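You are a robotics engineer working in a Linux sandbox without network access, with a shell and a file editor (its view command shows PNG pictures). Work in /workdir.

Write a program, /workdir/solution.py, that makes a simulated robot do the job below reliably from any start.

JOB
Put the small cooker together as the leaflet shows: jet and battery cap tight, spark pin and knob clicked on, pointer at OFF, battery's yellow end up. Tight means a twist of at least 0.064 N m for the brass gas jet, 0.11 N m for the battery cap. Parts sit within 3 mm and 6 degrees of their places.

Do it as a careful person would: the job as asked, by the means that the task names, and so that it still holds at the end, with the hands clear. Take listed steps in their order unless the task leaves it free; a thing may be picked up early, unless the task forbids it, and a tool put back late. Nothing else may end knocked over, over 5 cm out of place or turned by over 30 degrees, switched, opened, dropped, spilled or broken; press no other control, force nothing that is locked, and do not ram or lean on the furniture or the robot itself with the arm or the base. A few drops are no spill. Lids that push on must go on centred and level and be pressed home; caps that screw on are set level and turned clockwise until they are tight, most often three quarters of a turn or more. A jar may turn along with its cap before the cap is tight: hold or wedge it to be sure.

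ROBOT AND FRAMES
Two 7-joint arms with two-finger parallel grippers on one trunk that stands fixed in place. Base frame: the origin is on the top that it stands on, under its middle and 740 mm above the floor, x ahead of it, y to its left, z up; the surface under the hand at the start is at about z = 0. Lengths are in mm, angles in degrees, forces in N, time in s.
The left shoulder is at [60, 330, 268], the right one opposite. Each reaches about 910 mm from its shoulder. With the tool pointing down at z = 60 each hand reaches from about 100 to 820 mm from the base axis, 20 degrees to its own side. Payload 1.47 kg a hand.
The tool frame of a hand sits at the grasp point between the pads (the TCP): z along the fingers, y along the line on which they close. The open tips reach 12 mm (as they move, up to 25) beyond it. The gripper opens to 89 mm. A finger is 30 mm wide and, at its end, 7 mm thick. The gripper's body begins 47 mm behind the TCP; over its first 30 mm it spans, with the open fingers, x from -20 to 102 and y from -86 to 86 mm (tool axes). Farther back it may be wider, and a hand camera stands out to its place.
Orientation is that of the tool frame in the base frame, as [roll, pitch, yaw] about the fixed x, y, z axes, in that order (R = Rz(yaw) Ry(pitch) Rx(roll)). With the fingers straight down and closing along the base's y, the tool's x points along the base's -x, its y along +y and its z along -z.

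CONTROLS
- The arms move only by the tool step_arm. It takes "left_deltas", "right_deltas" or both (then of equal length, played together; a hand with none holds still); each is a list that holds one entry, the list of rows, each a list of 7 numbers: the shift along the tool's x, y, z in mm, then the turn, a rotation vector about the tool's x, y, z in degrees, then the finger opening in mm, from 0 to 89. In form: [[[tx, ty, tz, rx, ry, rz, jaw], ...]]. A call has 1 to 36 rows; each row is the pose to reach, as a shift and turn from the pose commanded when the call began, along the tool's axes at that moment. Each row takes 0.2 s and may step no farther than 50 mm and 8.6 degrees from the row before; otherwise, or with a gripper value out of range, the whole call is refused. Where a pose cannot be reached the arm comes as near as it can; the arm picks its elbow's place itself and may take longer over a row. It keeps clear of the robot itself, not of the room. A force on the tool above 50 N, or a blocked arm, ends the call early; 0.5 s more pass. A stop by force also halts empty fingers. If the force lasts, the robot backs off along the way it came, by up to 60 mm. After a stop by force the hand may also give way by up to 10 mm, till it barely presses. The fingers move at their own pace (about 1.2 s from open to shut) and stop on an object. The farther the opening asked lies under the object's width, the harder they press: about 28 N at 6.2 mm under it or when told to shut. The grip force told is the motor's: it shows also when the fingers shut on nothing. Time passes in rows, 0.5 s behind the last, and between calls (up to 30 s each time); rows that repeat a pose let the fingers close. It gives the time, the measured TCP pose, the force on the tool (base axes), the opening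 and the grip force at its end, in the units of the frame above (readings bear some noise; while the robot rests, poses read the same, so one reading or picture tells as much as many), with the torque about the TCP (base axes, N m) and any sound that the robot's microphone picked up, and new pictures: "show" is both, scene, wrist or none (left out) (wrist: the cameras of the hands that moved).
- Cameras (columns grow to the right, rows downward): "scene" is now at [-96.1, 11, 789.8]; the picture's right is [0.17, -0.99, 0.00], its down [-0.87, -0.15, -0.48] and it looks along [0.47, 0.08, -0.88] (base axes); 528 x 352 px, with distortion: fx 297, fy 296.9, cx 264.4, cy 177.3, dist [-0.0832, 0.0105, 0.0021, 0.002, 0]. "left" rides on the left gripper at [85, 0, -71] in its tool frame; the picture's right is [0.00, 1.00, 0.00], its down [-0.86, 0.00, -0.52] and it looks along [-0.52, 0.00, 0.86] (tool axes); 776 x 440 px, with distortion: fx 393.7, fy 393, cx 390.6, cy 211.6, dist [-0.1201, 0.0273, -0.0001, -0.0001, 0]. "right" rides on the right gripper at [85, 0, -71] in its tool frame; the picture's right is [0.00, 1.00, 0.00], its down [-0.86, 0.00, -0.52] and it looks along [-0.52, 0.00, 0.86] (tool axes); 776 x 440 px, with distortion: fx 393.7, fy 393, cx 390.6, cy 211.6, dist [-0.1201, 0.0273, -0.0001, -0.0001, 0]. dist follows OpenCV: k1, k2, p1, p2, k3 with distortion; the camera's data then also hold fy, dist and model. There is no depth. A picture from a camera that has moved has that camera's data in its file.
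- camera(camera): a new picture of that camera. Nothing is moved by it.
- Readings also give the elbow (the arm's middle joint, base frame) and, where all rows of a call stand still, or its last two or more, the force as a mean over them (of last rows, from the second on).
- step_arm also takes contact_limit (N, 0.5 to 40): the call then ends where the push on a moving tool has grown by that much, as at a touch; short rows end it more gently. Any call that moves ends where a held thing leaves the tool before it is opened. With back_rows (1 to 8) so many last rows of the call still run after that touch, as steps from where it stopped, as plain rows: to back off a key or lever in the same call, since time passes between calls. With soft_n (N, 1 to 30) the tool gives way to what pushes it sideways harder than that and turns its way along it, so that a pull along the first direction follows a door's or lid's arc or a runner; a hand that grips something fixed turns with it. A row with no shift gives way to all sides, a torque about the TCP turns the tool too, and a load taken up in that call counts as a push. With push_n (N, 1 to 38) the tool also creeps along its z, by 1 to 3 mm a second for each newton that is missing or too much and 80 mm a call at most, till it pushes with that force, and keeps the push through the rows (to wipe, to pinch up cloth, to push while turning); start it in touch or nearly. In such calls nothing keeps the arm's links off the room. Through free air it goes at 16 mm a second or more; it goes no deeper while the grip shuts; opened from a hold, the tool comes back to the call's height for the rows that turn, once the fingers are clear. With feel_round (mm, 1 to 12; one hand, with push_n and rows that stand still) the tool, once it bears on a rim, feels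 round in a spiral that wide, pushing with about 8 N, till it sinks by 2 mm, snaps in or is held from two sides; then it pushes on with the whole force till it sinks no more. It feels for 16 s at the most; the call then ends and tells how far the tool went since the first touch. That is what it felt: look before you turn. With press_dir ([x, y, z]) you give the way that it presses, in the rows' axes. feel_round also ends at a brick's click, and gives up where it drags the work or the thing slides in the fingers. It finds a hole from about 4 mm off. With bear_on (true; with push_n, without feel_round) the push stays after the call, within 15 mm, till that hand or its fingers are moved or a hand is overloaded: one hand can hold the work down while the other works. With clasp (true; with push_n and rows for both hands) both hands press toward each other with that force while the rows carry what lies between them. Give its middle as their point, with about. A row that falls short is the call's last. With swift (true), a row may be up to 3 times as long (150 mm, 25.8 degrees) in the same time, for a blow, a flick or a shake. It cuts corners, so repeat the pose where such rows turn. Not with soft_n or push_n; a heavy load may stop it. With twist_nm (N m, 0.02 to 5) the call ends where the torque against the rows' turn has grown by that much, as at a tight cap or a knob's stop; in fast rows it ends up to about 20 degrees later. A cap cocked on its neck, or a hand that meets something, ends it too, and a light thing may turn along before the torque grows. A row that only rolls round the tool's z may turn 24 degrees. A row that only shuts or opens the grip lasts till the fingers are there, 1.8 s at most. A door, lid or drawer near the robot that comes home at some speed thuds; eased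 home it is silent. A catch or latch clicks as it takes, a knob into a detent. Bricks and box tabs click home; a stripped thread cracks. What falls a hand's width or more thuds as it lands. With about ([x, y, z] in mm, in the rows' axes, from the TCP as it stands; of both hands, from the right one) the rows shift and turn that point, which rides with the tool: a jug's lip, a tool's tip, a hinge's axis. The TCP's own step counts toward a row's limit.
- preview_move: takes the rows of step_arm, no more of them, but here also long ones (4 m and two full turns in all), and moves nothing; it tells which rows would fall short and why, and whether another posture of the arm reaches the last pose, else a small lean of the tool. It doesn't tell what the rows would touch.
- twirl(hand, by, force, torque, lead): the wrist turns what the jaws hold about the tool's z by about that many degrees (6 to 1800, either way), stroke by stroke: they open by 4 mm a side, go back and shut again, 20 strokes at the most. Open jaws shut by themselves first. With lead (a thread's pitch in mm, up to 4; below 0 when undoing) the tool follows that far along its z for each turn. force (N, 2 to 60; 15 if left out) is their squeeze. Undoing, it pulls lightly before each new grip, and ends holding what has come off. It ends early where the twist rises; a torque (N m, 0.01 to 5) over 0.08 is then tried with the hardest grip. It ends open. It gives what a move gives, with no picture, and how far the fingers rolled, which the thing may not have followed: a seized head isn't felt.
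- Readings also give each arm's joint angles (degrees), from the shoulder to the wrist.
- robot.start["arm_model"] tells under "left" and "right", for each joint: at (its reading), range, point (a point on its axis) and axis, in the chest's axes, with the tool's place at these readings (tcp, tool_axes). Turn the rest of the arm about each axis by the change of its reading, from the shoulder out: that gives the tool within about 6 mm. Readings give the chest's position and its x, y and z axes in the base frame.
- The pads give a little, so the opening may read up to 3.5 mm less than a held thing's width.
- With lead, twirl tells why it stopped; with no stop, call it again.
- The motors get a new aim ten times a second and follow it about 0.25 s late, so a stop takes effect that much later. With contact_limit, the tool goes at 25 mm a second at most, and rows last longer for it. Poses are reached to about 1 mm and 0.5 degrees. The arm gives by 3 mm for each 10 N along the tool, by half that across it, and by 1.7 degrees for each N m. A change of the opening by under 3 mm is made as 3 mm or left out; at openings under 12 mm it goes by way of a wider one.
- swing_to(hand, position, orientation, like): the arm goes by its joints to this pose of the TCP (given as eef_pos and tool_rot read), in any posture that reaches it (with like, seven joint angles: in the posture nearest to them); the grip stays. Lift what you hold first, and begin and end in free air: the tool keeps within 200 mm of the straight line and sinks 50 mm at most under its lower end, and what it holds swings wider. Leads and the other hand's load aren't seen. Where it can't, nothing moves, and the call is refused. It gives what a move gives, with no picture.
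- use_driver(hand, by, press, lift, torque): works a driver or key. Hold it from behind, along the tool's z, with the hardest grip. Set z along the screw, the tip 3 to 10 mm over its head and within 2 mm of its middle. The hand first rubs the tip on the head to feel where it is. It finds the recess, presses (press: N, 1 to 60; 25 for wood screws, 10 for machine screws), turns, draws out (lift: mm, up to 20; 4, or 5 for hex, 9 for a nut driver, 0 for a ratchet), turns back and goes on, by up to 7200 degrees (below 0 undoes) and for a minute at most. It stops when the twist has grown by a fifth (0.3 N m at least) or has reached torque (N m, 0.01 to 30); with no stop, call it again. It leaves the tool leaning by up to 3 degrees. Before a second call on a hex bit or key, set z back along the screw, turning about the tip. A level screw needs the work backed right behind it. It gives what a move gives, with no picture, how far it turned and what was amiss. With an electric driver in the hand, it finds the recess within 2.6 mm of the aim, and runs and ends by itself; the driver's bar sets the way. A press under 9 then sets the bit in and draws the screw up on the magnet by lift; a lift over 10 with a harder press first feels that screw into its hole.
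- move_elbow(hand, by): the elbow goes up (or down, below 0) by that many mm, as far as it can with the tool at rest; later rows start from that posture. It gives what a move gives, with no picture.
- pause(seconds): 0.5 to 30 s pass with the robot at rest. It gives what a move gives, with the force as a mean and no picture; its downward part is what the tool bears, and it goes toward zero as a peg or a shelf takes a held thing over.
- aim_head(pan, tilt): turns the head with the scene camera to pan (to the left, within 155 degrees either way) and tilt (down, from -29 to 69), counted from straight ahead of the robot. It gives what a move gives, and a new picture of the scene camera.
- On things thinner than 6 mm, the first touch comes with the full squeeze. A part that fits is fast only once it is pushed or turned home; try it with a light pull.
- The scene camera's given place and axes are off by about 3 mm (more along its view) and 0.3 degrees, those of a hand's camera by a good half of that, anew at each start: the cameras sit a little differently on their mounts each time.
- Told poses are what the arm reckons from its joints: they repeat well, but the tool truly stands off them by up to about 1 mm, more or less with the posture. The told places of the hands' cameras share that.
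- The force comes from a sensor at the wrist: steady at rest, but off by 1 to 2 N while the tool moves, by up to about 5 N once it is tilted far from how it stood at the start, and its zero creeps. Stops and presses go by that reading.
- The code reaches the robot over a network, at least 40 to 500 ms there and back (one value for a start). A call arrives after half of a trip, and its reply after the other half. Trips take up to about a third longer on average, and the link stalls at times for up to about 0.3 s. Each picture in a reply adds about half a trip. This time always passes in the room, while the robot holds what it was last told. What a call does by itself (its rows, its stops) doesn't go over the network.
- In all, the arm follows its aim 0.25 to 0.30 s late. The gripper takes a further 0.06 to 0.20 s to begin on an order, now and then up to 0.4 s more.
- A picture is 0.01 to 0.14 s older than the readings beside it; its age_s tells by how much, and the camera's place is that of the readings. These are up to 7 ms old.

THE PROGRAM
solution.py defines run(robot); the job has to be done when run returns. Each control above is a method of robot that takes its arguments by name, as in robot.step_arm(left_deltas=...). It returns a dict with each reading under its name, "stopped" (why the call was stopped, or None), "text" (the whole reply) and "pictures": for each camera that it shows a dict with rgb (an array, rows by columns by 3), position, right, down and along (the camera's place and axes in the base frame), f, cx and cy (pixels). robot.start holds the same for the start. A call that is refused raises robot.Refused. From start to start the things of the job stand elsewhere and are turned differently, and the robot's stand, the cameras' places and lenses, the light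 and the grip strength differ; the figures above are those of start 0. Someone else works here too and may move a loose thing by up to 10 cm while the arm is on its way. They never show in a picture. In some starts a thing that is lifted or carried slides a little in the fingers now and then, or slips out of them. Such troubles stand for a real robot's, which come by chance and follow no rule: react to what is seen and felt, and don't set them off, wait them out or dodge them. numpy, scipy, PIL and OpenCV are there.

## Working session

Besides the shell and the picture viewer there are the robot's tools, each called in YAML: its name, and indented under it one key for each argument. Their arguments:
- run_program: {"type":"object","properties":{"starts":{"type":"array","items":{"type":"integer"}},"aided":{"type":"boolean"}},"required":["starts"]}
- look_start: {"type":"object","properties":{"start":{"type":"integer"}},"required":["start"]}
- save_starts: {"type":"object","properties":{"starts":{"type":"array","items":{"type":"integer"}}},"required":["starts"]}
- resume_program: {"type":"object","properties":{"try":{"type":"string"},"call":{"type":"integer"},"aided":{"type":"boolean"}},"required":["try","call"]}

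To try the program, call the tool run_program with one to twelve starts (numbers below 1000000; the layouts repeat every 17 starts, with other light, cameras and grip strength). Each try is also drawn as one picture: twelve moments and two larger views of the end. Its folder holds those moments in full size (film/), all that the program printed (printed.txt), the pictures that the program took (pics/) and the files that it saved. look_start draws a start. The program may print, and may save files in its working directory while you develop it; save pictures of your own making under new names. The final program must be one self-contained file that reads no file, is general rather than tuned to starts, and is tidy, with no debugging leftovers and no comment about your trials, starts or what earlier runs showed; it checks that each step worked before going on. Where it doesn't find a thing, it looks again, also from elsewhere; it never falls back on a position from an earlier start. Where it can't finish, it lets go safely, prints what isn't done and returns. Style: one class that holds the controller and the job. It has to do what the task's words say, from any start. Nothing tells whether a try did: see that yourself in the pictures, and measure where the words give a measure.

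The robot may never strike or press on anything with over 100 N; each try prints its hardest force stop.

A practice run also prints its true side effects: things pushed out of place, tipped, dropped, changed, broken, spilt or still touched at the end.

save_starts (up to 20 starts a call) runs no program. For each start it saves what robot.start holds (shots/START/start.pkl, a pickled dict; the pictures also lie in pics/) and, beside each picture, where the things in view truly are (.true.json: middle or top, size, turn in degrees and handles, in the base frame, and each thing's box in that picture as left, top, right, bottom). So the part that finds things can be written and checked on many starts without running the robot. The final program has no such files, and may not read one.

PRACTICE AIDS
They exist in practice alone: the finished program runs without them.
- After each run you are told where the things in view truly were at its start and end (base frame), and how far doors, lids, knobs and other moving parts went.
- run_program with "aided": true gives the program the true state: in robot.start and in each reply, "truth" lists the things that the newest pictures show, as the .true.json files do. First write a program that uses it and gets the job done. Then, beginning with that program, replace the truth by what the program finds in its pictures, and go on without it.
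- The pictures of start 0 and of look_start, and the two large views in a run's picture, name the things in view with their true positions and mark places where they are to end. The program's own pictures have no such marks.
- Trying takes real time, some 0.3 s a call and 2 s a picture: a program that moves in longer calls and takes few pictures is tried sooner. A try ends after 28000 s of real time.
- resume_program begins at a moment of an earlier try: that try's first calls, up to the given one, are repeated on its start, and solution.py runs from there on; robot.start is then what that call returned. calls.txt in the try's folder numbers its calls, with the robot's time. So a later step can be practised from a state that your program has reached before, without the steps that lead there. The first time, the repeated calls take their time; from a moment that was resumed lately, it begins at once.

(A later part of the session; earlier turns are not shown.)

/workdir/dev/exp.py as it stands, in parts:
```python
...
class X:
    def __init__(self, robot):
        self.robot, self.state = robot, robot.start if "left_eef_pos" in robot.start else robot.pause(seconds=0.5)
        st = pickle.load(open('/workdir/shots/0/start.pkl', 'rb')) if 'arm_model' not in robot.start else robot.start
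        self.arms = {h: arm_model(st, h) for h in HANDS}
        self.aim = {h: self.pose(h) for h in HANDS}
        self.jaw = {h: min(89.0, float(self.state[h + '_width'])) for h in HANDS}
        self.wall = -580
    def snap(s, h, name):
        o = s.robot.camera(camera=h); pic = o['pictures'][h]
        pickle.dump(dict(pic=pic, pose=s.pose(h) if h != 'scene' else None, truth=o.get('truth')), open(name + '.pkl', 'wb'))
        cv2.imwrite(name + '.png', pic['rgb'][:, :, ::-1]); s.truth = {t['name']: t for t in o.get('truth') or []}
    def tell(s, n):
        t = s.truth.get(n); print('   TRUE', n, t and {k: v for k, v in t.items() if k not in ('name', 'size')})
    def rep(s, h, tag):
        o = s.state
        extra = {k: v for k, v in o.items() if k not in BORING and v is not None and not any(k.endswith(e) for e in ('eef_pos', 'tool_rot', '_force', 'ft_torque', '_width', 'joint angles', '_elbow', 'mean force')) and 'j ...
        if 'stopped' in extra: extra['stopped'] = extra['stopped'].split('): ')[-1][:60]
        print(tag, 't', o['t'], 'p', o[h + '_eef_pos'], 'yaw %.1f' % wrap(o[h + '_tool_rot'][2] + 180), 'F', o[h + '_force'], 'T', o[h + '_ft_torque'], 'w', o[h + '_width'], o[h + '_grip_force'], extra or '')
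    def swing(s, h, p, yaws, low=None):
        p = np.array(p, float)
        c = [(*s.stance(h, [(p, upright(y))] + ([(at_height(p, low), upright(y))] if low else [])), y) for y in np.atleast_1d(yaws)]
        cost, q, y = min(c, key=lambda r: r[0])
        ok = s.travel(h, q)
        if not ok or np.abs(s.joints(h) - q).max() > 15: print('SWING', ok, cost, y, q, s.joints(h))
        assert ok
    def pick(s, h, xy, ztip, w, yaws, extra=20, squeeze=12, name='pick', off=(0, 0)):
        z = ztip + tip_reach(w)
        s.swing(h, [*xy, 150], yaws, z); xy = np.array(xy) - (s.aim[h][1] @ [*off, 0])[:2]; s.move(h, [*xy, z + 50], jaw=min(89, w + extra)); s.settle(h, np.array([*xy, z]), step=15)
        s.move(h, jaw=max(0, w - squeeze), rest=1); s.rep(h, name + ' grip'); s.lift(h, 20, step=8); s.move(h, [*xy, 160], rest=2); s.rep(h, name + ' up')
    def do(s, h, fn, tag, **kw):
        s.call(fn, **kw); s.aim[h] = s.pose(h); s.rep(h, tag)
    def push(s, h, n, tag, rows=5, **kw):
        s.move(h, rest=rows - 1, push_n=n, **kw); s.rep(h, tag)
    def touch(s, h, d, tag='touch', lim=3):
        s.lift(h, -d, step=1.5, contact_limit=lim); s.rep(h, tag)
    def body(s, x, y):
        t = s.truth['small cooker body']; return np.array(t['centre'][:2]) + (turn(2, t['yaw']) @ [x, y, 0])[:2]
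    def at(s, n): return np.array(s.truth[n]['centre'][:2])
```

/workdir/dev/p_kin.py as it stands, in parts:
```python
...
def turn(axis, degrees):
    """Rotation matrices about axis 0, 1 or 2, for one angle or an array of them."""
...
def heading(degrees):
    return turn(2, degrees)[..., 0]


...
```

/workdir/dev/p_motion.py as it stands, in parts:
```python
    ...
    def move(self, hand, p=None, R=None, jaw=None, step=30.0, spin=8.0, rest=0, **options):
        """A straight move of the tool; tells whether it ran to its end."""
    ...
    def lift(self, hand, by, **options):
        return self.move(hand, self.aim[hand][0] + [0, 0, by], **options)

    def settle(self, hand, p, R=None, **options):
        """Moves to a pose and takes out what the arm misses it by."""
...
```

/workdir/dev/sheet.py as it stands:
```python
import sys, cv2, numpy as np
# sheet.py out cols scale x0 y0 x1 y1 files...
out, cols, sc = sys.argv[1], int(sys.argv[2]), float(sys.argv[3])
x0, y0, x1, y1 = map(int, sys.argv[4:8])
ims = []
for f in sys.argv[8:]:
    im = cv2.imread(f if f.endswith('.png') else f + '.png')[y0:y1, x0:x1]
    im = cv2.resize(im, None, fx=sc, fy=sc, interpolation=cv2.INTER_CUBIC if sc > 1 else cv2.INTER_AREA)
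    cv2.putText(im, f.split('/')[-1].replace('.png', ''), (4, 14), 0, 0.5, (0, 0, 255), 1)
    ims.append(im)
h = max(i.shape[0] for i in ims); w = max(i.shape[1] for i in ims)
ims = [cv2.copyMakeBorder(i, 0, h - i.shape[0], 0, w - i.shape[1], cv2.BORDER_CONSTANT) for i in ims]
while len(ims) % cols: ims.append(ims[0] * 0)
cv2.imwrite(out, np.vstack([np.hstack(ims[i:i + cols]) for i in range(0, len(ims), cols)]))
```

```bash
cd /workdir/dev; cat > e1.py <<'E'
ANY = np.arange(0, 360, 30)
def run(robot):
    b = X(robot); W = np.array([279.0, 139.7])
    b.swing('left', [330, 430, 250], ANY)
    h = 'right'
    C = np.array([223., -148]); d = heading(-102 + 45)[:2]
    b.swing(h, [*(C + 14 * d), 150], [-57 + 90, -57 - 90], 35); b.move(h, [*(C + 14 * d), 50], jaw=0, rest=3); b.snap(h, 'col_pre'); b.tell('knob collar')
    b.touch(h, 20, lim=2); b.push(h, 3, 'press', rows=3)
    b.move(h, b.aim[h][0] + [*(25 * d), 0], step=4, push_n=3); b.rep(h, 'drag'); b.lift(h, 50); b.snap(h, 'col_drag'); b.tell('knob collar'); b.tell('fittings tray')
    V = b.body(82.5, -52.4) if 'small cooker body' in b.truth else np.array([281, 82]) + (turn(2, -87) @ [82.5, -52.4, 0])[:2]
    b.pick(h, b.at('knob collar'), 6, 52, [-57, 123], extra=12, squeeze=52, name='collar'); b.snap(h, 'col_held'); b.tell('knob collar')
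    b.swing(h, [*V, 160], ANY); b.settle(h, np.array([*V, 120])); b.snap(h, 'col_over'); b.tell('knob collar')
    b.touch(h, 40); b.snap(h, 'col_touch'); b.tell('knob collar')
    b.push(h, 3, 'push'); b.snap(h, 'col_push'); b.tell('knob collar'); b.tell('small cooker body')
    b.move(h, jaw=64, rest=1); b.lift(h, 60); b.snap(h, 'col_done'); b.tell('knob collar')
    b.swing(h, [235, -258, 120], [38, 218], 40); b.move(h, jaw=40); b.snap(h, 'knob_pre'); b.tell('flame knob')
E
./mk
```

```text
(no output)
```

resume_program:
  try: "runs/016_start0"
  call: 200
  aided: true

```text
start 0: the program ran to its end; ended at 392 s after 35 calls; force stops 0; side effects: none; picture: runs/017_start0/film.png
truly, at the start (base frame, mm): small cooker body middle [281.0, 82.0, 45.0], turned -87.0 degrees; burner cup middle [225.0, 508.0, 25.0], turned -27.0 degrees; drip ring middle [380.0, -249.0, 10.0], turned -102.0 degrees; brass flame ring middle [222.0, 401.0, 14.0], turned 79.0 degrees; burner crown middle [238.0, 327.0, 13.0], turned -92.0 degrees; round pot stand middle [387.0, 403.0, 29.0], turned -92.0 degrees; knob collar middle [223.0, -148.0, 9.0], turned -176.0 degrees; ignition battery middle [400.0, -371.0, 29.0], turned -102.0 degrees; brass gas jet middle [263.0, -341.0, 14.0], turned 78.0 degrees; spark pin middle [331.0, -356.0, 26.0], turned 78.0 degrees; flame knob middle [235.0, -259.0, 18.0], turned -52.0 degrees; battery cap middle [200.0, -328.0, 17.0], turned 78.0 degrees; fittings tray middle [320.0, -267.0, 9.0], turned -102.0 degrees; leaflet middle [622.0, 71.0, 133.0], turned -87.0 degrees
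truly, at the end (base frame, mm): small cooker body middle [281.0, 82.0, 45.0], turned -87.0 degrees; burner cup middle [279.0, 139.0, 71.0], turned 66.0 degrees; drip ring middle [278.0, 140.0, 76.0], turned -102.0 degrees; brass flame ring middle [280.0, 139.0, 94.0], turned -12.0 degrees; burner crown middle [281.0, 139.0, 105.0], turned 36.0 degrees; round pot stand middle [387.0, 403.0, 29.0], turned -92.0 degrees; knob collar middle [234.0, -3.0, 75.0], turned -87.0 degrees; ignition battery middle [399.0, -371.0, 29.0], turned -102.0 degrees; brass gas jet middle [279.0, 140.0, 66.0], turned -149.0 degrees; spark pin middle [316.0, 142.0, 72.0], turned -1.0 degrees; flame knob middle [235.0, -258.0, 18.0], turned -52.0 degrees; battery cap middle [199.0, -327.0, 17.0], turned 78.0 degrees; fittings tray middle [320.0, -267.0, 9.0], turned -102.0 degrees; burner tray middle [341.0, 405.0, 7.0], turned -92.0 degrees
   TRUE knob collar {'centre': [223.0, -148.0, 9.0], 'yaw': -176.0, 'tilt': 0, 'foot_top_z': [4.0, 13.0]}
touch t 353.0 p [231.0, -159.4, 37.5] yaw -146.8 F [-0.1, 0.1, 0.9] T [-0.02, -0.03, 0.02] w 0.0 22.4 {'stopped': 'the force on the tool changed by as much as was asked; the c'}
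press t 354.2 p [231.2, -159.2, 37.5] yaw -146.8 F [-0.6, -0.7, 3.5] T [0.02, -0.04, 0.01] w 0.0 21.6 
drag t 356.2 p [244.6, -180.4, 37.4] yaw -146.8 F [-1.1, 1.1, 3.6] T [0.01, -0.05, 0.03] w 0.0 22.2 
   TRUE knob collar {'centre': [236.0, -168.0, 9.0], 'yaw': -176.0, 'tilt': 0, 'foot_top_z': [4.0, 13.0]}
   TRUE fittings tray {'centre': [320.0, -267.0, 9.0], 'yaw': -102.0, 'tilt': 0, 'foot_top_z': [0.0, 18.0]}
collar grip t 366.3 p [236.4, -168.1, 28.1] yaw 122.9 F [-0.3, 0.3, 1.0] T [-0.05, -0.04, 0.02] w 52.1 27.2 
collar up t 369.3 p [235.6, -168.1, 160.1] yaw 122.9 F [0.0, 0.3, -0.1] T [-0.05, -0.03, 0.02] w 52.1 26.9 
   TRUE knob collar {'centre': [236.0, -168.0, 140.0], 'yaw': -176.0, 'tilt': 0, 'foot_top_z': [136.0, 145.0]}
   TRUE knob collar {'centre': [233.0, -4.0, 101.0], 'yaw': -89.0, 'tilt': 0, 'foot_top_z': [96.0, 105.0]}
touch t 379.4 p [233.6, -3.0, 94.2] yaw -150.1 F [-0.1, 0.6, 1.0] T [0.01, -0.06, 0.01] w 52.1 26.7 {'stopped': 'the force on the tool changed by as much as was asked; the c'}
   TRUE knob collar {'centre': [233.0, -3.0, 75.0], 'yaw': -89.0, 'tilt': 0, 'foot_top_z': [70.0, 79.0]}
push t 381.1 p [233.7, -2.8, 94.2] yaw -150.1 F [-0.2, -0.2, 3.1] T [-0.02, -0.04, 0.0] w 52.1 27.2 
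   TRUE knob collar {'centre': [233.0, -3.0, 75.0], 'yaw': -89.0, 'tilt': 0, 'foot_top_z': [70.0, 79.0]}
   TRUE small cooker body {'centre': [281.0, 82.0, 45.0], 'yaw': -87.0, 'tilt': 0, 'foot_top_z': [0.0, 90.0]}
   TRUE knob collar {'centre': [234.0, -3.0, 75.0], 'yaw': -87.0, 'tilt': 0, 'foot_top_z': [70.0, 79.0]}
   TRUE flame knob {'centre': [235.0, -258.0, 18.0], 'yaw': -52.0, 'tilt': 0, 'foot_top_z': [4.0, 31.0]}
```

```bash
cd /workdir/runs/017_start0; python ../../dev/sheet.py /tmp/a.png 2 1 0 0 776 440 col_pre col_drag col_held col_over col_done knob_pre; tail -2 calls.txt
```

```text
234 391.6 s step_arm
235 391.6 s camera
```

View /tmp/a.png

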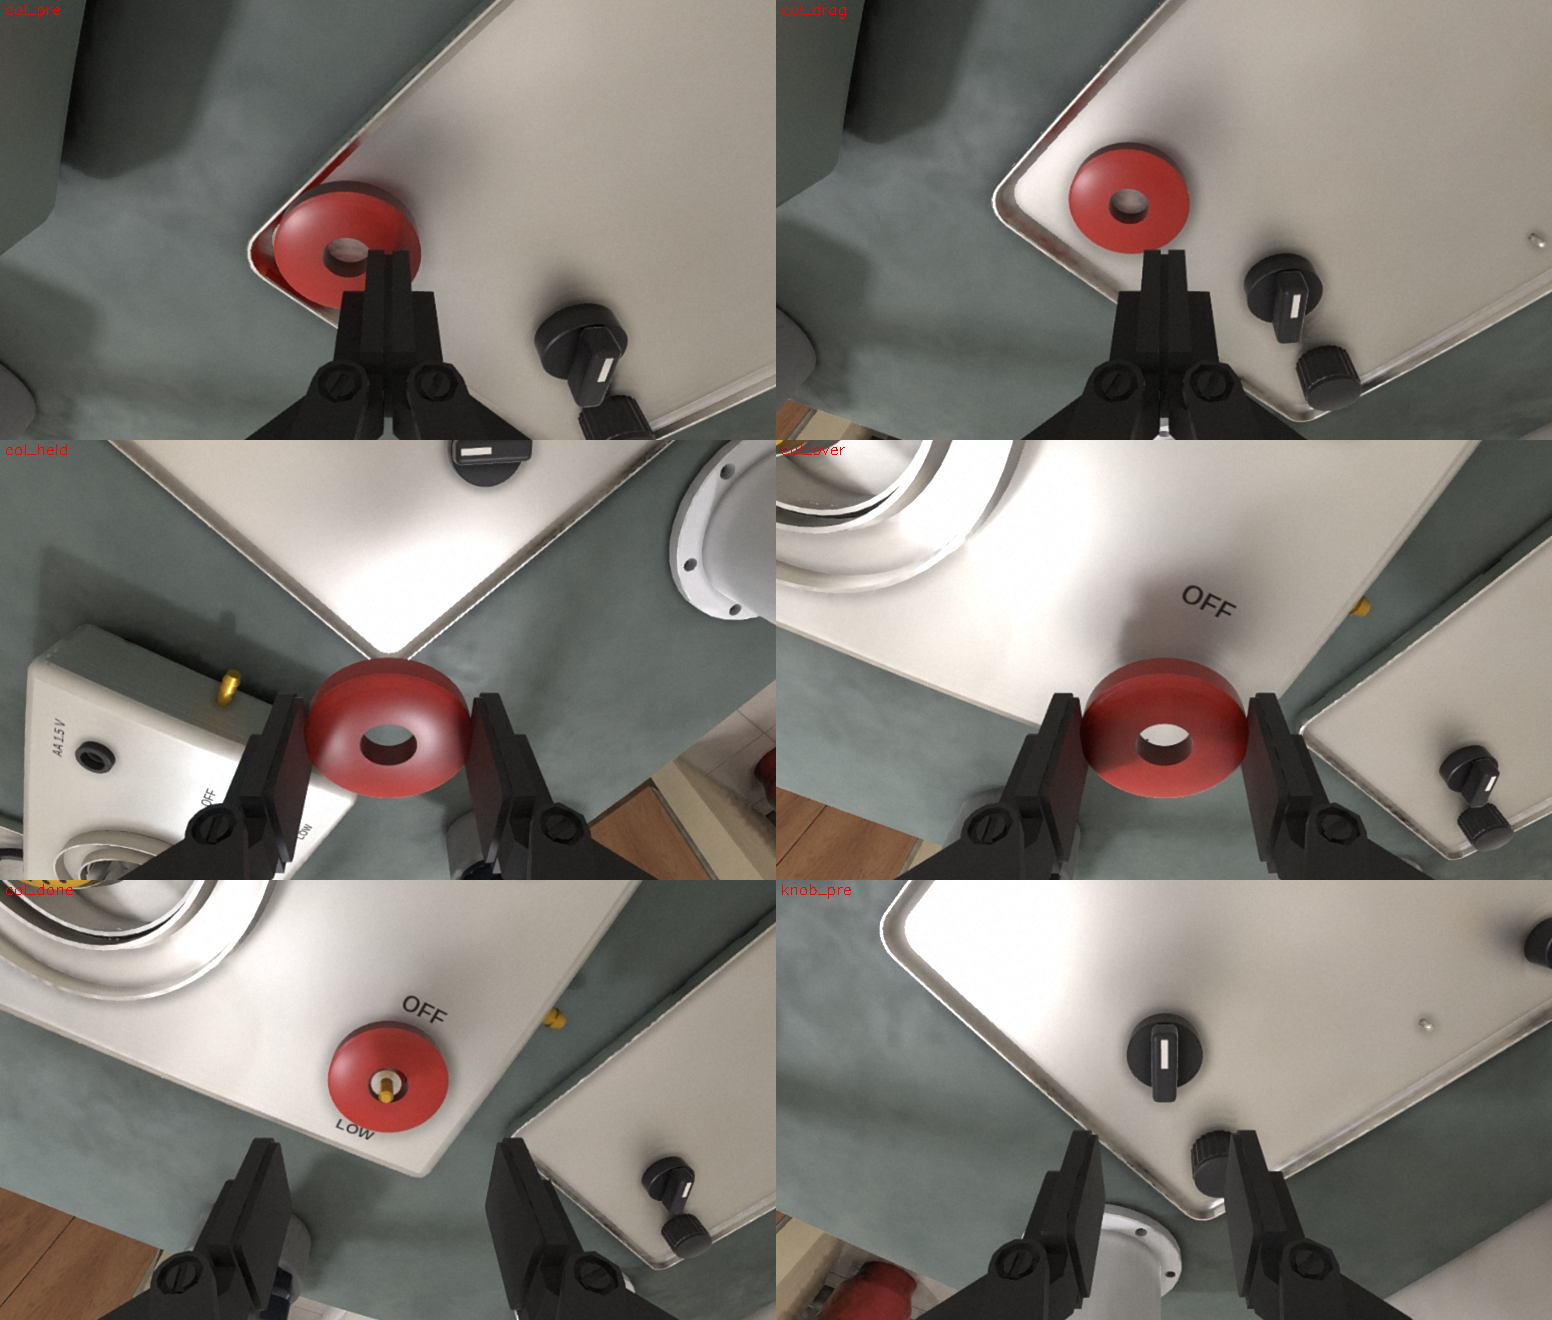

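```bash
cd /workdir/dev; cat > e1.py <<'E'
ANY = np.arange(0, 360, 30)
def run(robot):
    b = X(robot); W = np.array([279.0, 139.7])
    h = 'right'
    B = lambda x, y: np.array([281, 82.3]) + (turn(2, -87) @ [x, y, 0])[:2]
    V, N = B(82.5, -52.4), B(82.5, 55)
    b.pick(h, (235, -258), 17, 11, [38], extra=16, squeeze=52, name='knob'); b.snap(h, 'kn_held'); b.tell('flame knob')
    b.swing(h, [*V, 160], [3]); b.settle(h, np.array([*V, 135])); b.snap(h, 'kn_over'); b.tell('flame knob')
    b.touch(h, 40); b.snap(h, 'kn_touch'); b.tell('flame knob')
    for n in (3, 8, 14, 20):
        b.push(h, n, 'push %d' % n); b.snap(h, 'kn_push'); b.tell('flame knob')
        if b.state.get('heard'): break
    b.lift(h, 8, step=1, contact_limit=5); b.rep(h, 'pull')
    b.move(h, jaw=26, rest=1); b.lift(h, 60); b.snap(h, 'kn_done'); b.tell('flame knob'); b.tell('small cooker body')
    b.pick(h, (399, -371), 42, 14, ANY, extra=16, squeeze=52, name='bat'); b.snap(h, 'ba_held'); b.tell('ignition battery')
    b.swing(h, [*N, 170], ANY); b.settle(h, np.array([*N, 148])); b.snap(h, 'ba_over'); b.tell('ignition battery')
    b.touch(h, 48); b.snap(h, 'ba_touch'); b.tell('ignition battery')
    b.push(h, 3, 'push'); b.snap(h, 'ba_push'); b.tell('ignition battery')
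    b.move(h, jaw=26, rest=1); b.lift(h, 60); b.snap(h, 'ba_done'); b.tell('ignition battery'); b.tell('small cooker body')
E
./mk
```

```text
(no output)
```

resume_program:
  try: "runs/017_start0"
  call: 234
  aided: true

```text
start 0: the program ran to its end; ended at 465 s after 55 calls; force stops 0; side effects: none; picture: runs/018_start0/film.png
truly, at the start (base frame, mm): small cooker body middle [281.0, 82.0, 45.0], turned -87.0 degrees; burner cup middle [225.0, 508.0, 25.0], turned -27.0 degrees; drip ring middle [380.0, -249.0, 10.0], turned -102.0 degrees; brass flame ring middle [222.0, 401.0, 14.0], turned 79.0 degrees; burner crown middle [238.0, 327.0, 13.0], turned -92.0 degrees; round pot stand middle [387.0, 403.0, 29.0], turned -92.0 degrees; knob collar middle [223.0, -148.0, 9.0], turned -176.0 degrees; ignition battery middle [400.0, -371.0, 29.0], turned -102.0 degrees; brass gas jet middle [263.0, -341.0, 14.0], turned 78.0 degrees; spark pin middle [331.0, -356.0, 26.0], turned 78.0 degrees; flame knob middle [235.0, -259.0, 18.0], turned -52.0 degrees; battery cap middle [200.0, -328.0, 17.0], turned 78.0 degrees; fittings tray middle [320.0, -267.0, 9.0], turned -102.0 degrees; leaflet middle [622.0, 71.0, 133.0], turned -87.0 degrees
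truly, at the end (base frame, mm): small cooker body middle [281.0, 82.0, 45.0], turned -87.0 degrees; burner cup middle [279.0, 139.0, 71.0], turned 66.0 degrees; drip ring middle [278.0, 140.0, 76.0], turned -102.0 degrees; brass flame ring middle [280.0, 139.0, 94.0], turned -12.0 degrees; burner crown middle [281.0, 139.0, 105.0], turned 36.0 degrees; round pot stand middle [387.0, 403.0, 29.0], turned -92.0 degrees; knob collar middle [234.0, -3.0, 75.0], turned -87.0 degrees; ignition battery middle [341.0, 3.0, 65.0], turned -44.0 degrees; spark pin middle [316.0, 142.0, 72.0], turned -1.0 degrees; flame knob middle [234.0, -3.0, 94.0], turned -83.0 degrees; battery cap middle [199.0, -327.0, 17.0], turned 78.0 degrees; burner tray middle [341.0, 405.0, 7.0], turned -92.0 degrees; leaflet middle [622.0, 71.0, 133.0], turned -87.0 degrees; fittings tray middle [320.0, -267.0, 9.0], turned -102.0 degrees
, 0.02] w 12.2 27.2 {'stopped': 'the force on the tool changed by as much as was asked; the c'}
   TRUE flame knob {'centre': [231.0, -2.0, 104.0], 'yaw': -87.0, 'tilt': 0, 'foot_top_z': [90.0, 117.0]}
push 3 t 424.0 p [233.2, -2.0, 132.5] yaw 3.1 F [-0.5, -0.7, 3.1] T [-0.04, -0.02, 0.02] w 12.2 27.4 
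   TRUE flame knob {'centre': [231.0, -2.0, 104.0], 'yaw': -87.0, 'tilt': 0, 'foot_top_z': [90.0, 117.0]}
push 8 t 425.8 p [233.7, -1.2, 132.4] yaw 3.1 F [-0.1, -0.2, 6.4] T [-0.09, -0.05, 0.01] w 12.2 28.5 
   TRUE flame knob {'centre': [232.0, -1.0, 104.0], 'yaw': -87.0, 'tilt': 0, 'foot_top_z': [90.0, 117.0]}
push 14 t 427.5 p [233.7, -1.1, 132.4] yaw 3.1 F [-1.5, -3.1, 13.2] T [-0.2, 0.02, 0.02] w 12.2 27.8 
   TRUE flame knob {'centre': [232.0, -1.0, 104.0], 'yaw': -87.0, 'tilt': 0, 'foot_top_z': [90.0, 117.0]}
push 20 t 429.2 p [233.7, -0.8, 132.3] yaw 3.1 F [-3.4, -4.1, 19.0] T [-0.27, 0.08, 0.01] w 12.2 28.2 
   TRUE flame knob {'centre': [232.0, -1.0, 103.0], 'yaw': -87.0, 'tilt': 1, 'foot_top_z': [90.0, 117.0]}
pull t 431.7 p [233.3, -1.8, 132.2] yaw 3.1 F [1.4, 1.2, 2.7] T [0.02, -0.07, 0.02] w 12.2 27.4 
   TRUE flame knob {'centre': [234.0, -3.0, 94.0], 'yaw': -83.0, 'tilt': 0, 'foot_top_z': [81.0, 108.0]}
   TRUE small cooker body {'centre': [281.0, 82.0, 45.0], 'yaw': -87.0, 'tilt': 0, 'foot_top_z': [0.0, 90.0]}
bat grip t 443.3 p [398.9, -370.0, 67.3] yaw 150.0 F [-0.2, 0.1, 0.8] T [-0.01, -0.06, 0.02] w 14.1 27.3 
bat up t 446.1 p [398.4, -370.4, 160.1] yaw 150.0 F [-0.1, 0.2, 0.1] T [-0.03, -0.04, 0.01] w 14.1 28.0 
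   TRUE ignition battery {'centre': [399.0, -371.0, 122.0], 'yaw': -102.0, 'tilt': 1, 'foot_top_z': [97.0, 147.0]}
   TRUE ignition battery {'centre': [340.0, 3.0, 109.0], 'yaw': -44.0, 'tilt': 0, 'foot_top_z': [84.0, 134.0]}
touch t 460.3 p [340.2, 2.2, 103.1] yaw -150.2 F [-0.1, 0.4, 1.1] T [-0.02, -0.06, 0.02] w 13.7 27.9 {'stopped': 'the force on the tool changed by as much as was asked; the c'}
   TRUE ignition battery {'centre': [341.0, 3.0, 65.0], 'yaw': -44.0, 'tilt': 0, 'foot_top_z': [40.0, 90.0]}
push t 462.0 p [340.3, 2.3, 103.0] yaw -150.2 F [-0.6, -0.3, 3.4] T [-0.03, -0.03, 0.01] w 13.7 27.8 
   TRUE ignition battery {'centre': [341.0, 3.0, 65.0], 'yaw': -44.0, 'tilt': 0, 'foot_top_z': [40.0, 90.0]}
   TRUE ignition battery {'centre': [341.0, 3.0, 65.0], 'yaw': -44.0, 'tilt': 0, 'foot_top_z': [40.0, 90.0]}
   TRUE small cooker body {'centre': [281.0, 82.0, 45.0], 'yaw': -87.0, 'tilt': 0, 'foot_top_z': [0.0, 90.0]}
```

```bash
cd /workdir/runs/018_start0; head -6 printed.txt; python ../../dev/sheet.py /tmp/a.png 3 1.3 190 0 590 440 kn_held kn_over kn_push kn_done ba_held ba_over ba_touch ba_done; cat calls.txt | sed -n '235,300p' | tr '\n' ';'
```

```text
knob grip t 407.3 p [235.0, -257.5, 41.7] yaw 37.9 F [-0.1, 0.1, 0.5] T [0.0, -0.05, 0.01] w 12.2 27.6 
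knob up t 410.3 p [235.2, -258.3, 160.4] yaw 37.9 F [-0.2, 0.1, 0.3] T [0.0, -0.04, 0.01] w 12.2 28.3 
   TRUE flame knob {'centre': [235.0, -259.0, 136.0], 'yaw': -52.0, 'tilt': 0, 'foot_top_z': [123.0, 150.0]}
   TRUE flame knob {'centre': [231.0, -3.0, 106.0], 'yaw': -87.0, 'tilt': 0, 'foot_top_z': [92.0, 120.0]}
touch t 422.3 p [233.2, -2.1, 132.5] yaw 3.1 F [-0.1, 0.0, 1.2] T [-0.02, -0.02, 0.02] w 12.2 27.2 {'stopped': 'the force on the tool changed by as much as was asked; the c'}
   TRUE flame knob {'centre': [231.0, -2.0, 104.0], 'yaw': -87.0, 'tilt': 0, 'foot_top_z': [90.0, 117.0]}
235 394.0 s swing_to;236 396.4 s swing_to;237 398.7 s swing_to;238 401.1 s swing_to;239 402.1 s step_arm;240 403.7 s step_arm;241 404.7 s step_arm;242 405.7 s step_arm;243 407.3 s step_arm;244 408.5 s step_arm;245 410.3 s step_arm;246 410.4 s camera;247 412.1 s swing_to;248 413.4 s swing_to;249 414.5 s swing_to;250 417.4 s swing_to;251 419.7 s swing_to;252 420.7 s step_arm;253 420.7 s camera;254 422.3 s step_arm;255 422.4 s camera;256 424.0 s step_arm;257 424.1 s camera;258 425.8 s step_arm;259 425.8 s camera;260 427.5 s step_arm;261 427.5 s camera;262 429.2 s step_arm;263 429.3 s camera;264 431.7 s step_arm;265 433.1 s step_arm;266 434.3 s step_arm;267 434.4 s camera;268 438.1 s swing_to;269 439.1 s step_arm;270 440.7 s step_arm;271 441.7 s step_arm;272 443.3 s step_arm;273 444.5 s step_arm;274 446.1 s step_arm;275 446.1 s camera;276 449.3 s swing_to;277 451.1 s step_arm;278 452.1 s step_arm;279 453.1 s step_arm;280 453.1 s camera;281 460.3 s step_arm;282 460.3 s camera;283 462.0 s step_arm;284 462.1 s camera;285 463.5 s step_arm;286 464.7 s step_arm;287 464.8 s camera;
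```

View /tmp/a.png

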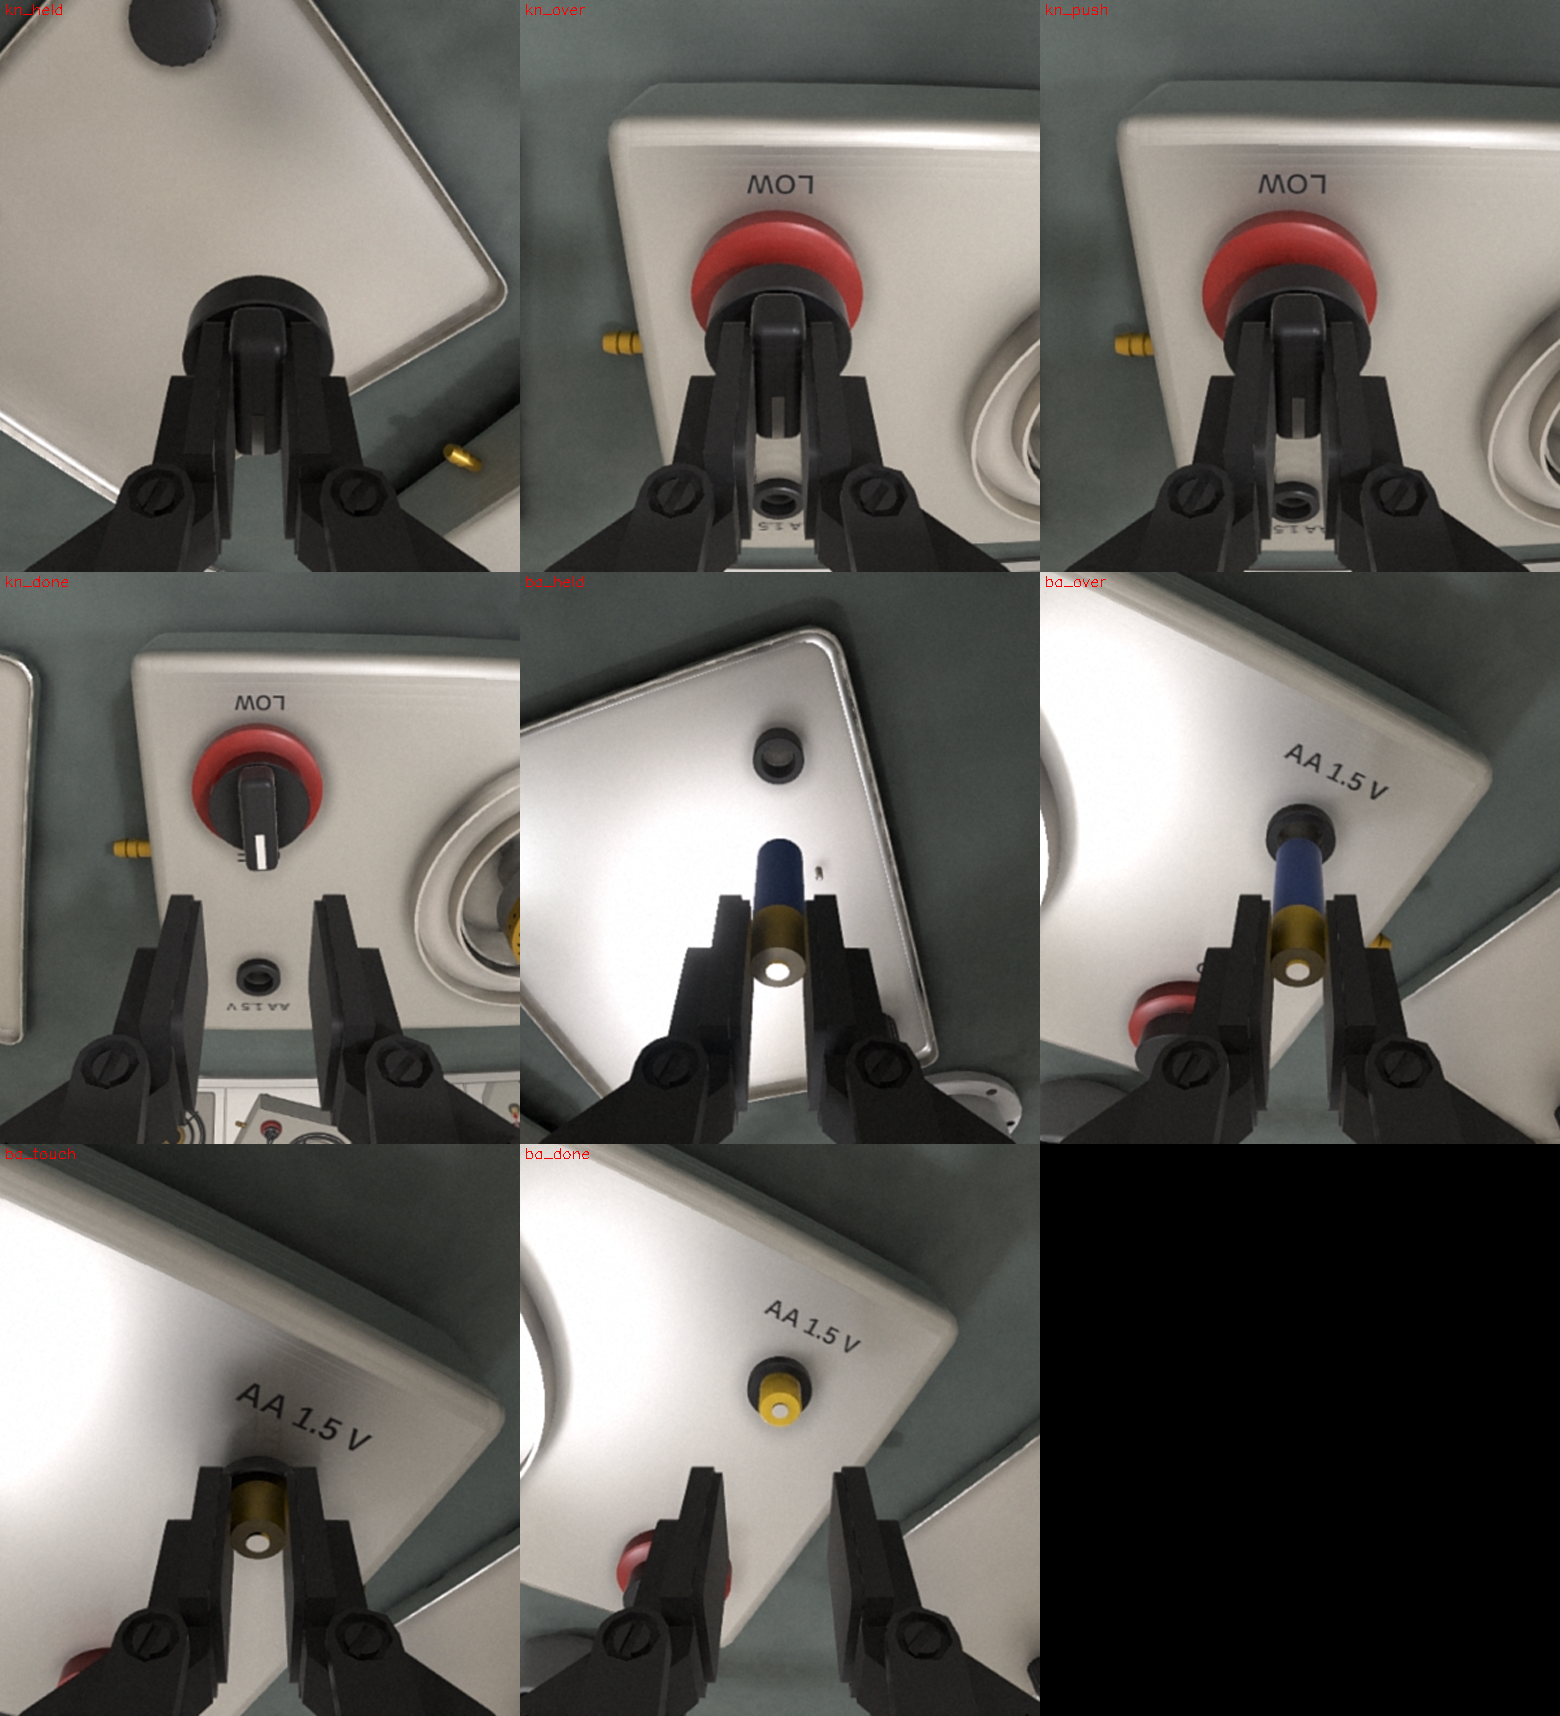

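```bash
cd /workdir/dev; cat > e1.py <<'E'
ANY = np.arange(0, 360, 30)
def run(robot):
    b = X(robot); W = np.array([279.0, 139.7])
    h = 'right'
    B = lambda x, y: np.array([281, 82.3]) + (turn(2, -87) @ [x, y, 0])[:2]
    V, N = B(82.5, -52.4), B(82.5, 55)
    b.swing(h, [*V, 160], [3]); b.move(h, jaw=26); b.settle(h, np.array([*V, 94 + 25]), step=15); b.move(h, jaw=0, rest=1); b.rep(h, 'grip')
    for n in (3, 6, 9, 12, 15, 20, 25):
        b.push(h, n, 'push %d' % n); b.snap(h, 'kn_push'); b.tell('flame knob')
        if b.state.get('heard'): break
    b.lift(h, 8, step=1, contact_limit=5); b.rep(h, 'pull')
    b.move(h, jaw=26, rest=1); b.lift(h, 60); b.snap(h, 'kn_done'); b.tell('flame knob'); b.tell('small cooker body')
    b.pick(h, (199, -327), 14, 33, ANY, extra=16, squeeze=52, name='cap'); b.snap(h, 'ca_held'); b.tell('battery cap')
    b.swing(h, [*N, 170], [150, 180, 120]); b.settle(h, np.array([*N, 135])); b.snap(h, 'ca_over'); b.tell('battery cap')
    b.touch(h, 48); b.snap(h, 'ca_touch'); b.tell('battery cap')
    b.push(h, 4, 'push'); b.snap(h, 'ca_push'); b.tell('battery cap')
    for i in range(4):
        b.do(h, 'twirl', 'twirl', hand=h, by=180, lead=2.0, torque=0.15, force=25); b.jaw[h] = b.state[h + '_width']
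        b.snap(h, 'ca_%d' % i); b.tell('battery cap')
        if b.state['stopped']: break
    b.tell('small cooker body')
E
./mk
```

```text
(no output)
```

resume_program:
  try: "runs/018_start0"
  call: 286
  aided: true

```text
start 0: the program ran to its end; ended at 609 s after 57 calls; force stops 0; side effects: none; picture: runs/019_start0/film.png
truly, at the start (base frame, mm): small cooker body middle [281.0, 82.0, 45.0], turned -87.0 degrees; burner cup middle [225.0, 508.0, 25.0], turned -27.0 degrees; drip ring middle [380.0, -249.0, 10.0], turned -102.0 degrees; brass flame ring middle [222.0, 401.0, 14.0], turned 79.0 degrees; burner crown middle [238.0, 327.0, 13.0], turned -92.0 degrees; round pot stand middle [387.0, 403.0, 29.0], turned -92.0 degrees; knob collar middle [223.0, -148.0, 9.0], turned -176.0 degrees; ignition battery middle [400.0, -371.0, 29.0], turned -102.0 degrees; brass gas jet middle [263.0, -341.0, 14.0], turned 78.0 degrees; spark pin middle [331.0, -356.0, 26.0], turned 78.0 degrees; flame knob middle [235.0, -259.0, 18.0], turned -52.0 degrees; battery cap middle [200.0, -328.0, 17.0], turned 78.0 degrees; fittings tray middle [320.0, -267.0, 9.0], turned -102.0 degrees; leaflet middle [622.0, 71.0, 133.0], turned -87.0 degrees
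truly, at the end (base frame, mm): small cooker body middle [281.0, 82.0, 45.0], turned -87.0 degrees; burner cup middle [279.0, 139.0, 71.0], turned 66.0 degrees; drip ring middle [278.0, 140.0, 76.0], turned -102.0 degrees; brass flame ring middle [280.0, 139.0, 94.0], turned -12.0 degrees; burner crown middle [281.0, 139.0, 105.0], turned 36.0 degrees; round pot stand middle [387.0, 403.0, 29.0], turned -92.0 degrees; knob collar middle [233.0, -3.0, 75.0], turned -88.0 degrees; flame knob middle [233.0, -3.0, 93.0], turned -87.0 degrees; battery cap middle [340.0, 2.0, 83.0], turned 83.0 degrees; burner tray middle [341.0, 405.0, 7.0], turned -92.0 degrees; leaflet middle [622.0, 71.0, 133.0], turned -87.0 degrees; fittings tray middle [320.0, -267.0, 9.0], turned -102.0 degrees
0.06, 0.05] w 12.2 27.7 
   TRUE flame knob {'centre': [233.0, -2.0, 93.0], 'yaw': -87.0, 'tilt': 0, 'foot_top_z': [80.0, 107.0]}
pull t 487.7 p [232.8, -2.7, 119.2] yaw 3.0 F [-2.1, -3.5, 8.0] T [-0.09, -0.02, 0.05] w 12.2 27.5 
   TRUE flame knob {'centre': [233.0, -3.0, 93.0], 'yaw': -87.0, 'tilt': 0, 'foot_top_z': [80.0, 107.0]}
   TRUE small cooker body {'centre': [281.0, 82.0, 45.0], 'yaw': -87.0, 'tilt': 0, 'foot_top_z': [0.0, 90.0]}
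cap grip t 503.8 p [199.4, -327.2, 38.9] yaw -180.0 F [-0.2, 0.3, 0.7] T [-0.03, -0.04, 0.02] w 31.9 28.5 
cap up t 506.8 p [199.1, -326.9, 159.8] yaw -180.0 F [-0.2, 0.2, 0.4] T [-0.03, -0.04, 0.02] w 31.9 27.5 
   TRUE battery cap {'centre': [199.0, -327.0, 138.0], 'yaw': 78.0, 'tilt': 0, 'foot_top_z': [125.0, 150.0]}
   TRUE battery cap {'centre': [339.0, 3.0, 113.0], 'yaw': 78.0, 'tilt': 0, 'foot_top_z': [100.0, 125.0]}
touch t 523.9 p [340.1, 2.5, 109.4] yaw -179.8 F [0.3, 0.5, 0.6] T [-0.11, 0.0, 0.05] w 31.9 27.3 {'stopped': 'the force on the tool changed by as much as was asked; the c'}
   TRUE battery cap {'centre': [340.0, 2.0, 87.0], 'yaw': 77.0, 'tilt': 0, 'foot_top_z': [74.0, 99.0]}
push t 525.6 p [340.1, 2.5, 109.3] yaw -179.8 F [-0.8, -2.7, 3.8] T [-0.14, -0.04, 0.05] w 31.9 28.0 
   TRUE battery cap {'centre': [340.0, 2.0, 87.0], 'yaw': 77.0, 'tilt': 0, 'foot_top_z': [74.0, 99.0]}
twirl t 543.8 p [340.3, 2.6, 108.4] yaw 179.6 F [-0.3, 0.0, 0.5] T [0.01, -0.07, 0.02] w 47.9 0.0 {'fingers rolled': 180.0, 'strokes': 3}
   TRUE battery cap {'centre': [340.0, 2.0, 86.0], 'yaw': -104.0, 'tilt': 0, 'foot_top_z': [73.0, 98.0]}
twirl t 562.9 p [340.0, 2.6, 107.4] yaw 179.6 F [0.0, -0.1, 0.4] T [0.02, -0.01, 0.02] w 47.9 0.0 {'fingers rolled': 180.0, 'strokes': 3}
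   TRUE battery cap {'centre': [340.0, 2.0, 85.0], 'yaw': 75.0, 'tilt': 0, 'foot_top_z': [72.0, 97.0]}
twirl t 581.7 p [340.0, 2.8, 106.2] yaw 179.5 F [-0.2, 0.0, 0.3] T [0.01, -0.05, 0.01] w 47.9 0.1 {'fingers rolled': 180.0, 'strokes': 3}
   TRUE battery cap {'centre': [340.0, 2.0, 84.0], 'yaw': -105.0, 'tilt': 0, 'foot_top_z': [71.0, 96.0]}
twirl t 608.8 p [339.7, 2.6, 105.7] yaw -132.3 F [0.0, 0.2, 0.5] T [-0.02, -0.01, 0.02] w 47.5 0.1 {'stopped': 'the twist at the wrist rose to the torque asked for', 'fingers rolled': 141.0, 'strokes': 4}
   TRUE battery cap {'centre': [340.0, 2.0, 83.0], 'yaw': 83.0, 'tilt': 0, 'foot_top_z': [70.0, 95.0]}
   TRUE small cooker body {'centre': [281.0, 82.0, 45.0], 'yaw': -87.0, 'tilt': 0, 'foot_top_z': [0.0, 90.0]}
```

```bash
cd /workdir; cat $(dev/last)/printed.txt
```

```text
grip t 473.4 p [232.7, -2.8, 119.3] yaw 2.9 F [-0.1, 0.2, 0.8] T [-0.02, -0.06, 0.07] w 12.2 27.9 
push 3 t 475.1 p [232.7, -2.8, 119.3] yaw 2.9 F [-0.3, 0.0, 1.1] T [-0.03, 0.03, 0.1] w 12.2 27.9 
   TRUE flame knob {'centre': [233.0, -3.0, 93.0], 'yaw': -87.0, 'tilt': 0, 'foot_top_z': [80.0, 107.0]}
push 6 t 476.8 p [232.7, -2.8, 119.3] yaw 2.9 F [-1.2, -2.3, 5.6] T [-0.06, 0.06, 0.11] w 12.2 27.8 
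   TRUE flame knob {'centre': [233.0, -3.0, 93.0], 'yaw': -87.0, 'tilt': 0, 'foot_top_z': [80.0, 107.0]}
push 9 t 478.5 p [232.8, -2.8, 119.3] yaw 2.9 F [-1.7, -3.3, 8.0] T [-0.11, 0.06, 0.11] w 12.2 27.6 
   TRUE flame knob {'centre': [233.0, -3.0, 93.0], 'yaw': -87.0, 'tilt': 0, 'foot_top_z': [80.0, 107.0]}
push 12 t 480.2 p [232.8, -2.7, 119.3] yaw 2.9 F [-2.9, -5.6, 12.6] T [-0.16, 0.09, 0.12] w 12.2 27.8 
   TRUE flame knob {'centre': [233.0, -3.0, 93.0], 'yaw': -87.0, 'tilt': 0, 'foot_top_z': [80.0, 107.0]}
push 15 t 481.9 p [232.8, -2.7, 119.3] yaw 3.0 F [-3.4, -6.6, 15.1] T [-0.2, 0.1, 0.12] w 12.2 28.2 
   TRUE flame knob {'centre': [233.0, -3.0, 93.0], 'yaw': -87.0, 'tilt': 0, 'foot_top_z': [80.0, 107.0]}
push 20 t 483.7 p [232.8, -2.7, 119.3] yaw 3.0 F [-4.5, -9.0, 19.7] T [-0.23, 0.12, 0.13] w 12.2 28.1 
   TRUE flame knob {'centre': [233.0, -3.0, 93.0], 'yaw': -87.0, 'tilt': 0, 'foot_top_z': [80.0, 107.0]}
push 25 t 485.4 p [232.8, -2.7, 119.2] yaw 3.0 F [-6.1, -11.5, 24.5] T [-0.24, 0.06, 0.05] w 12.2 27.7 
   TRUE flame knob {'centre': [233.0, -2.0, 93.0], 'yaw': -87.0, 'tilt': 0, 'foot_top_z': [80.0, 107.0]}
pull t 487.7 p [232.8, -2.7, 119.2] yaw 3.0 F [-2.1, -3.5, 8.0] T [-0.09, -0.02, 0.05] w 12.2 27.5 
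   TRUE flame knob {'centre': [233.0, -3.0, 93.0], 'yaw': -87.0, 'tilt': 0, 'foot_top_z': [80.0, 107.0]}
   TRUE small cooker body {'centre': [281.0, 82.0, 45.0], 'yaw': -87.0, 'tilt': 0, 'foot_top_z': [0.0, 90.0]}
cap grip t 503.8 p [199.4, -327.2, 38.9] yaw -180.0 F [-0.2, 0.3, 0.7] T [-0.03, -0.04, 0.02] w 31.9 28.5 
cap up t 506.8 p [199.1, -326.9, 159.8] yaw -180.0 F [-0.2, 0.2, 0.4] T [-0.03, -0.04, 0.02] w 31.9 27.5 
   TRUE battery cap {'centre': [199.0, -327.0, 138.0], 'yaw': 78.0, 'tilt': 0, 'foot_top_z': [125.0, 150.0]}
   TRUE battery cap {'centre': [339.0, 3.0, 113.0], 'yaw': 78.0, 'tilt': 0, 'foot_top_z': [100.0, 125.0]}
touch t 523.9 p [340.1, 2.5, 109.4] yaw -179.8 F [0.3, 0.5, 0.6] T [-0.11, 0.0, 0.05] w 31.9 27.3 {'stopped': 'the force on the tool changed by as much as was asked; the c'}
   TRUE battery cap {'centre': [340.0, 2.0, 87.0], 'yaw': 77.0, 'tilt': 0, 'foot_top_z': [74.0, 99.0]}
push t 525.6 p [340.1, 2.5, 109.3] yaw -179.8 F [-0.8, -2.7, 3.8] T [-0.14, -0.04, 0.05] w 31.9 28.0 
   TRUE battery cap {'centre': [340.0, 2.0, 87.0], 'yaw': 77.0, 'tilt': 0, 'foot_top_z': [74.0, 99.0]}
twirl t 543.8 p [340.3, 2.6, 108.4] yaw 179.6 F [-0.3, 0.0, 0.5] T [0.01, -0.07, 0.02] w 47.9 0.0 {'fingers rolled': 180.0, 'strokes': 3}
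   TRUE battery cap {'centre': [340.0, 2.0, 86.0], 'yaw': -104.0, 'tilt': 0, 'foot_top_z': [73.0, 98.0]}
twirl t 562.9 p [340.0, 2.6, 107.4] yaw 179.6 F [0.0, -0.1, 0.4] T [0.02, -0.01, 0.02] w 47.9 0.0 {'fingers rolled': 180.0, 'strokes': 3}
   TRUE battery cap {'centre': [340.0, 2.0, 85.0], 'yaw': 75.0, 'tilt': 0, 'foot_top_z': [72.0, 97.0]}
twirl t 581.7 p [340.0, 2.8, 106.2] yaw 179.5 F [-0.2, 0.0, 0.3] T [0.01, -0.05, 0.01] w 47.9 0.1 {'fingers rolled': 180.0, 'strokes': 3}
   TRUE battery cap {'centre': [340.0, 2.0, 84.0], 'yaw': -105.0, 'tilt': 0, 'foot_top_z': [71.0, 96.0]}
twirl t 608.8 p [339.7, 2.6, 105.7] yaw -132.3 F [0.0, 0.2, 0.5] T [-0.02, -0.01, 0.02] w 47.5 0.1 {'stopped': 'the twist at the wrist rose to the torque asked for', 'fingers rolled': 141.0, 'strokes': 4}
   TRUE battery cap {'centre': [340.0, 2.0, 83.0], 'yaw': 83.0, 'tilt': 0, 'foot_top_z': [70.0, 95.0]}
   TRUE small cooker body {'centre': [281.0, 82.0, 45.0], 'yaw': -87.0, 'tilt': 0, 'foot_top_z': [0.0, 90.0]}
```

```bash
cd /workdir/dev; python - <<'E'
s=open('exp.py').read()
if 'def loud' not in s:
    s=s.replace("    def snap(s, h, name):","""    def loud(s):
        f = s.call
        def g(control, **kw):
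            r = f(control, **kw)
            if r.get('heard'): print('   HEARD', r['heard'], 'in', control, r['t'])
            return r
        s.call = g
    def snap(s, h, name):""").replace("self.wall = -580","self.wall = -580; self.loud()")
open('exp.py','w').write(s)
E
cat > e1.py <<'E'
ANY = np.arange(0, 360, 30)
def run(robot):
    b = X(robot); W = np.array([279.0, 139.7])
    h = 'right'; b.jaw[h] = 0
    b.rep(h, 'start')
    b.settle(h, np.array([235.0, -3.0, 135])); b.snap(h, 'kn_over'); b.tell('flame knob')
    b.touch(h, 40, lim=2); b.snap(h, 'kn_touch'); b.tell('flame knob')
    for n in (3, 6, 9, 12, 15, 20, 25):
        b.push(h, n, 'push %d' % n); b.snap(h, 'kn_push'); b.tell('flame knob')
        if b.state.get('heard'): break
    for i in range(8):
        b.lift(h, 2, step=1, rest=1); b.rep(h, 'pull')
        if b.state[h + '_force'][2] < -4: break
    b.snap(h, 'kn_done'); b.tell('flame knob'); b.tell('small cooker body')
E
./mk
```

```text
(no output)
```

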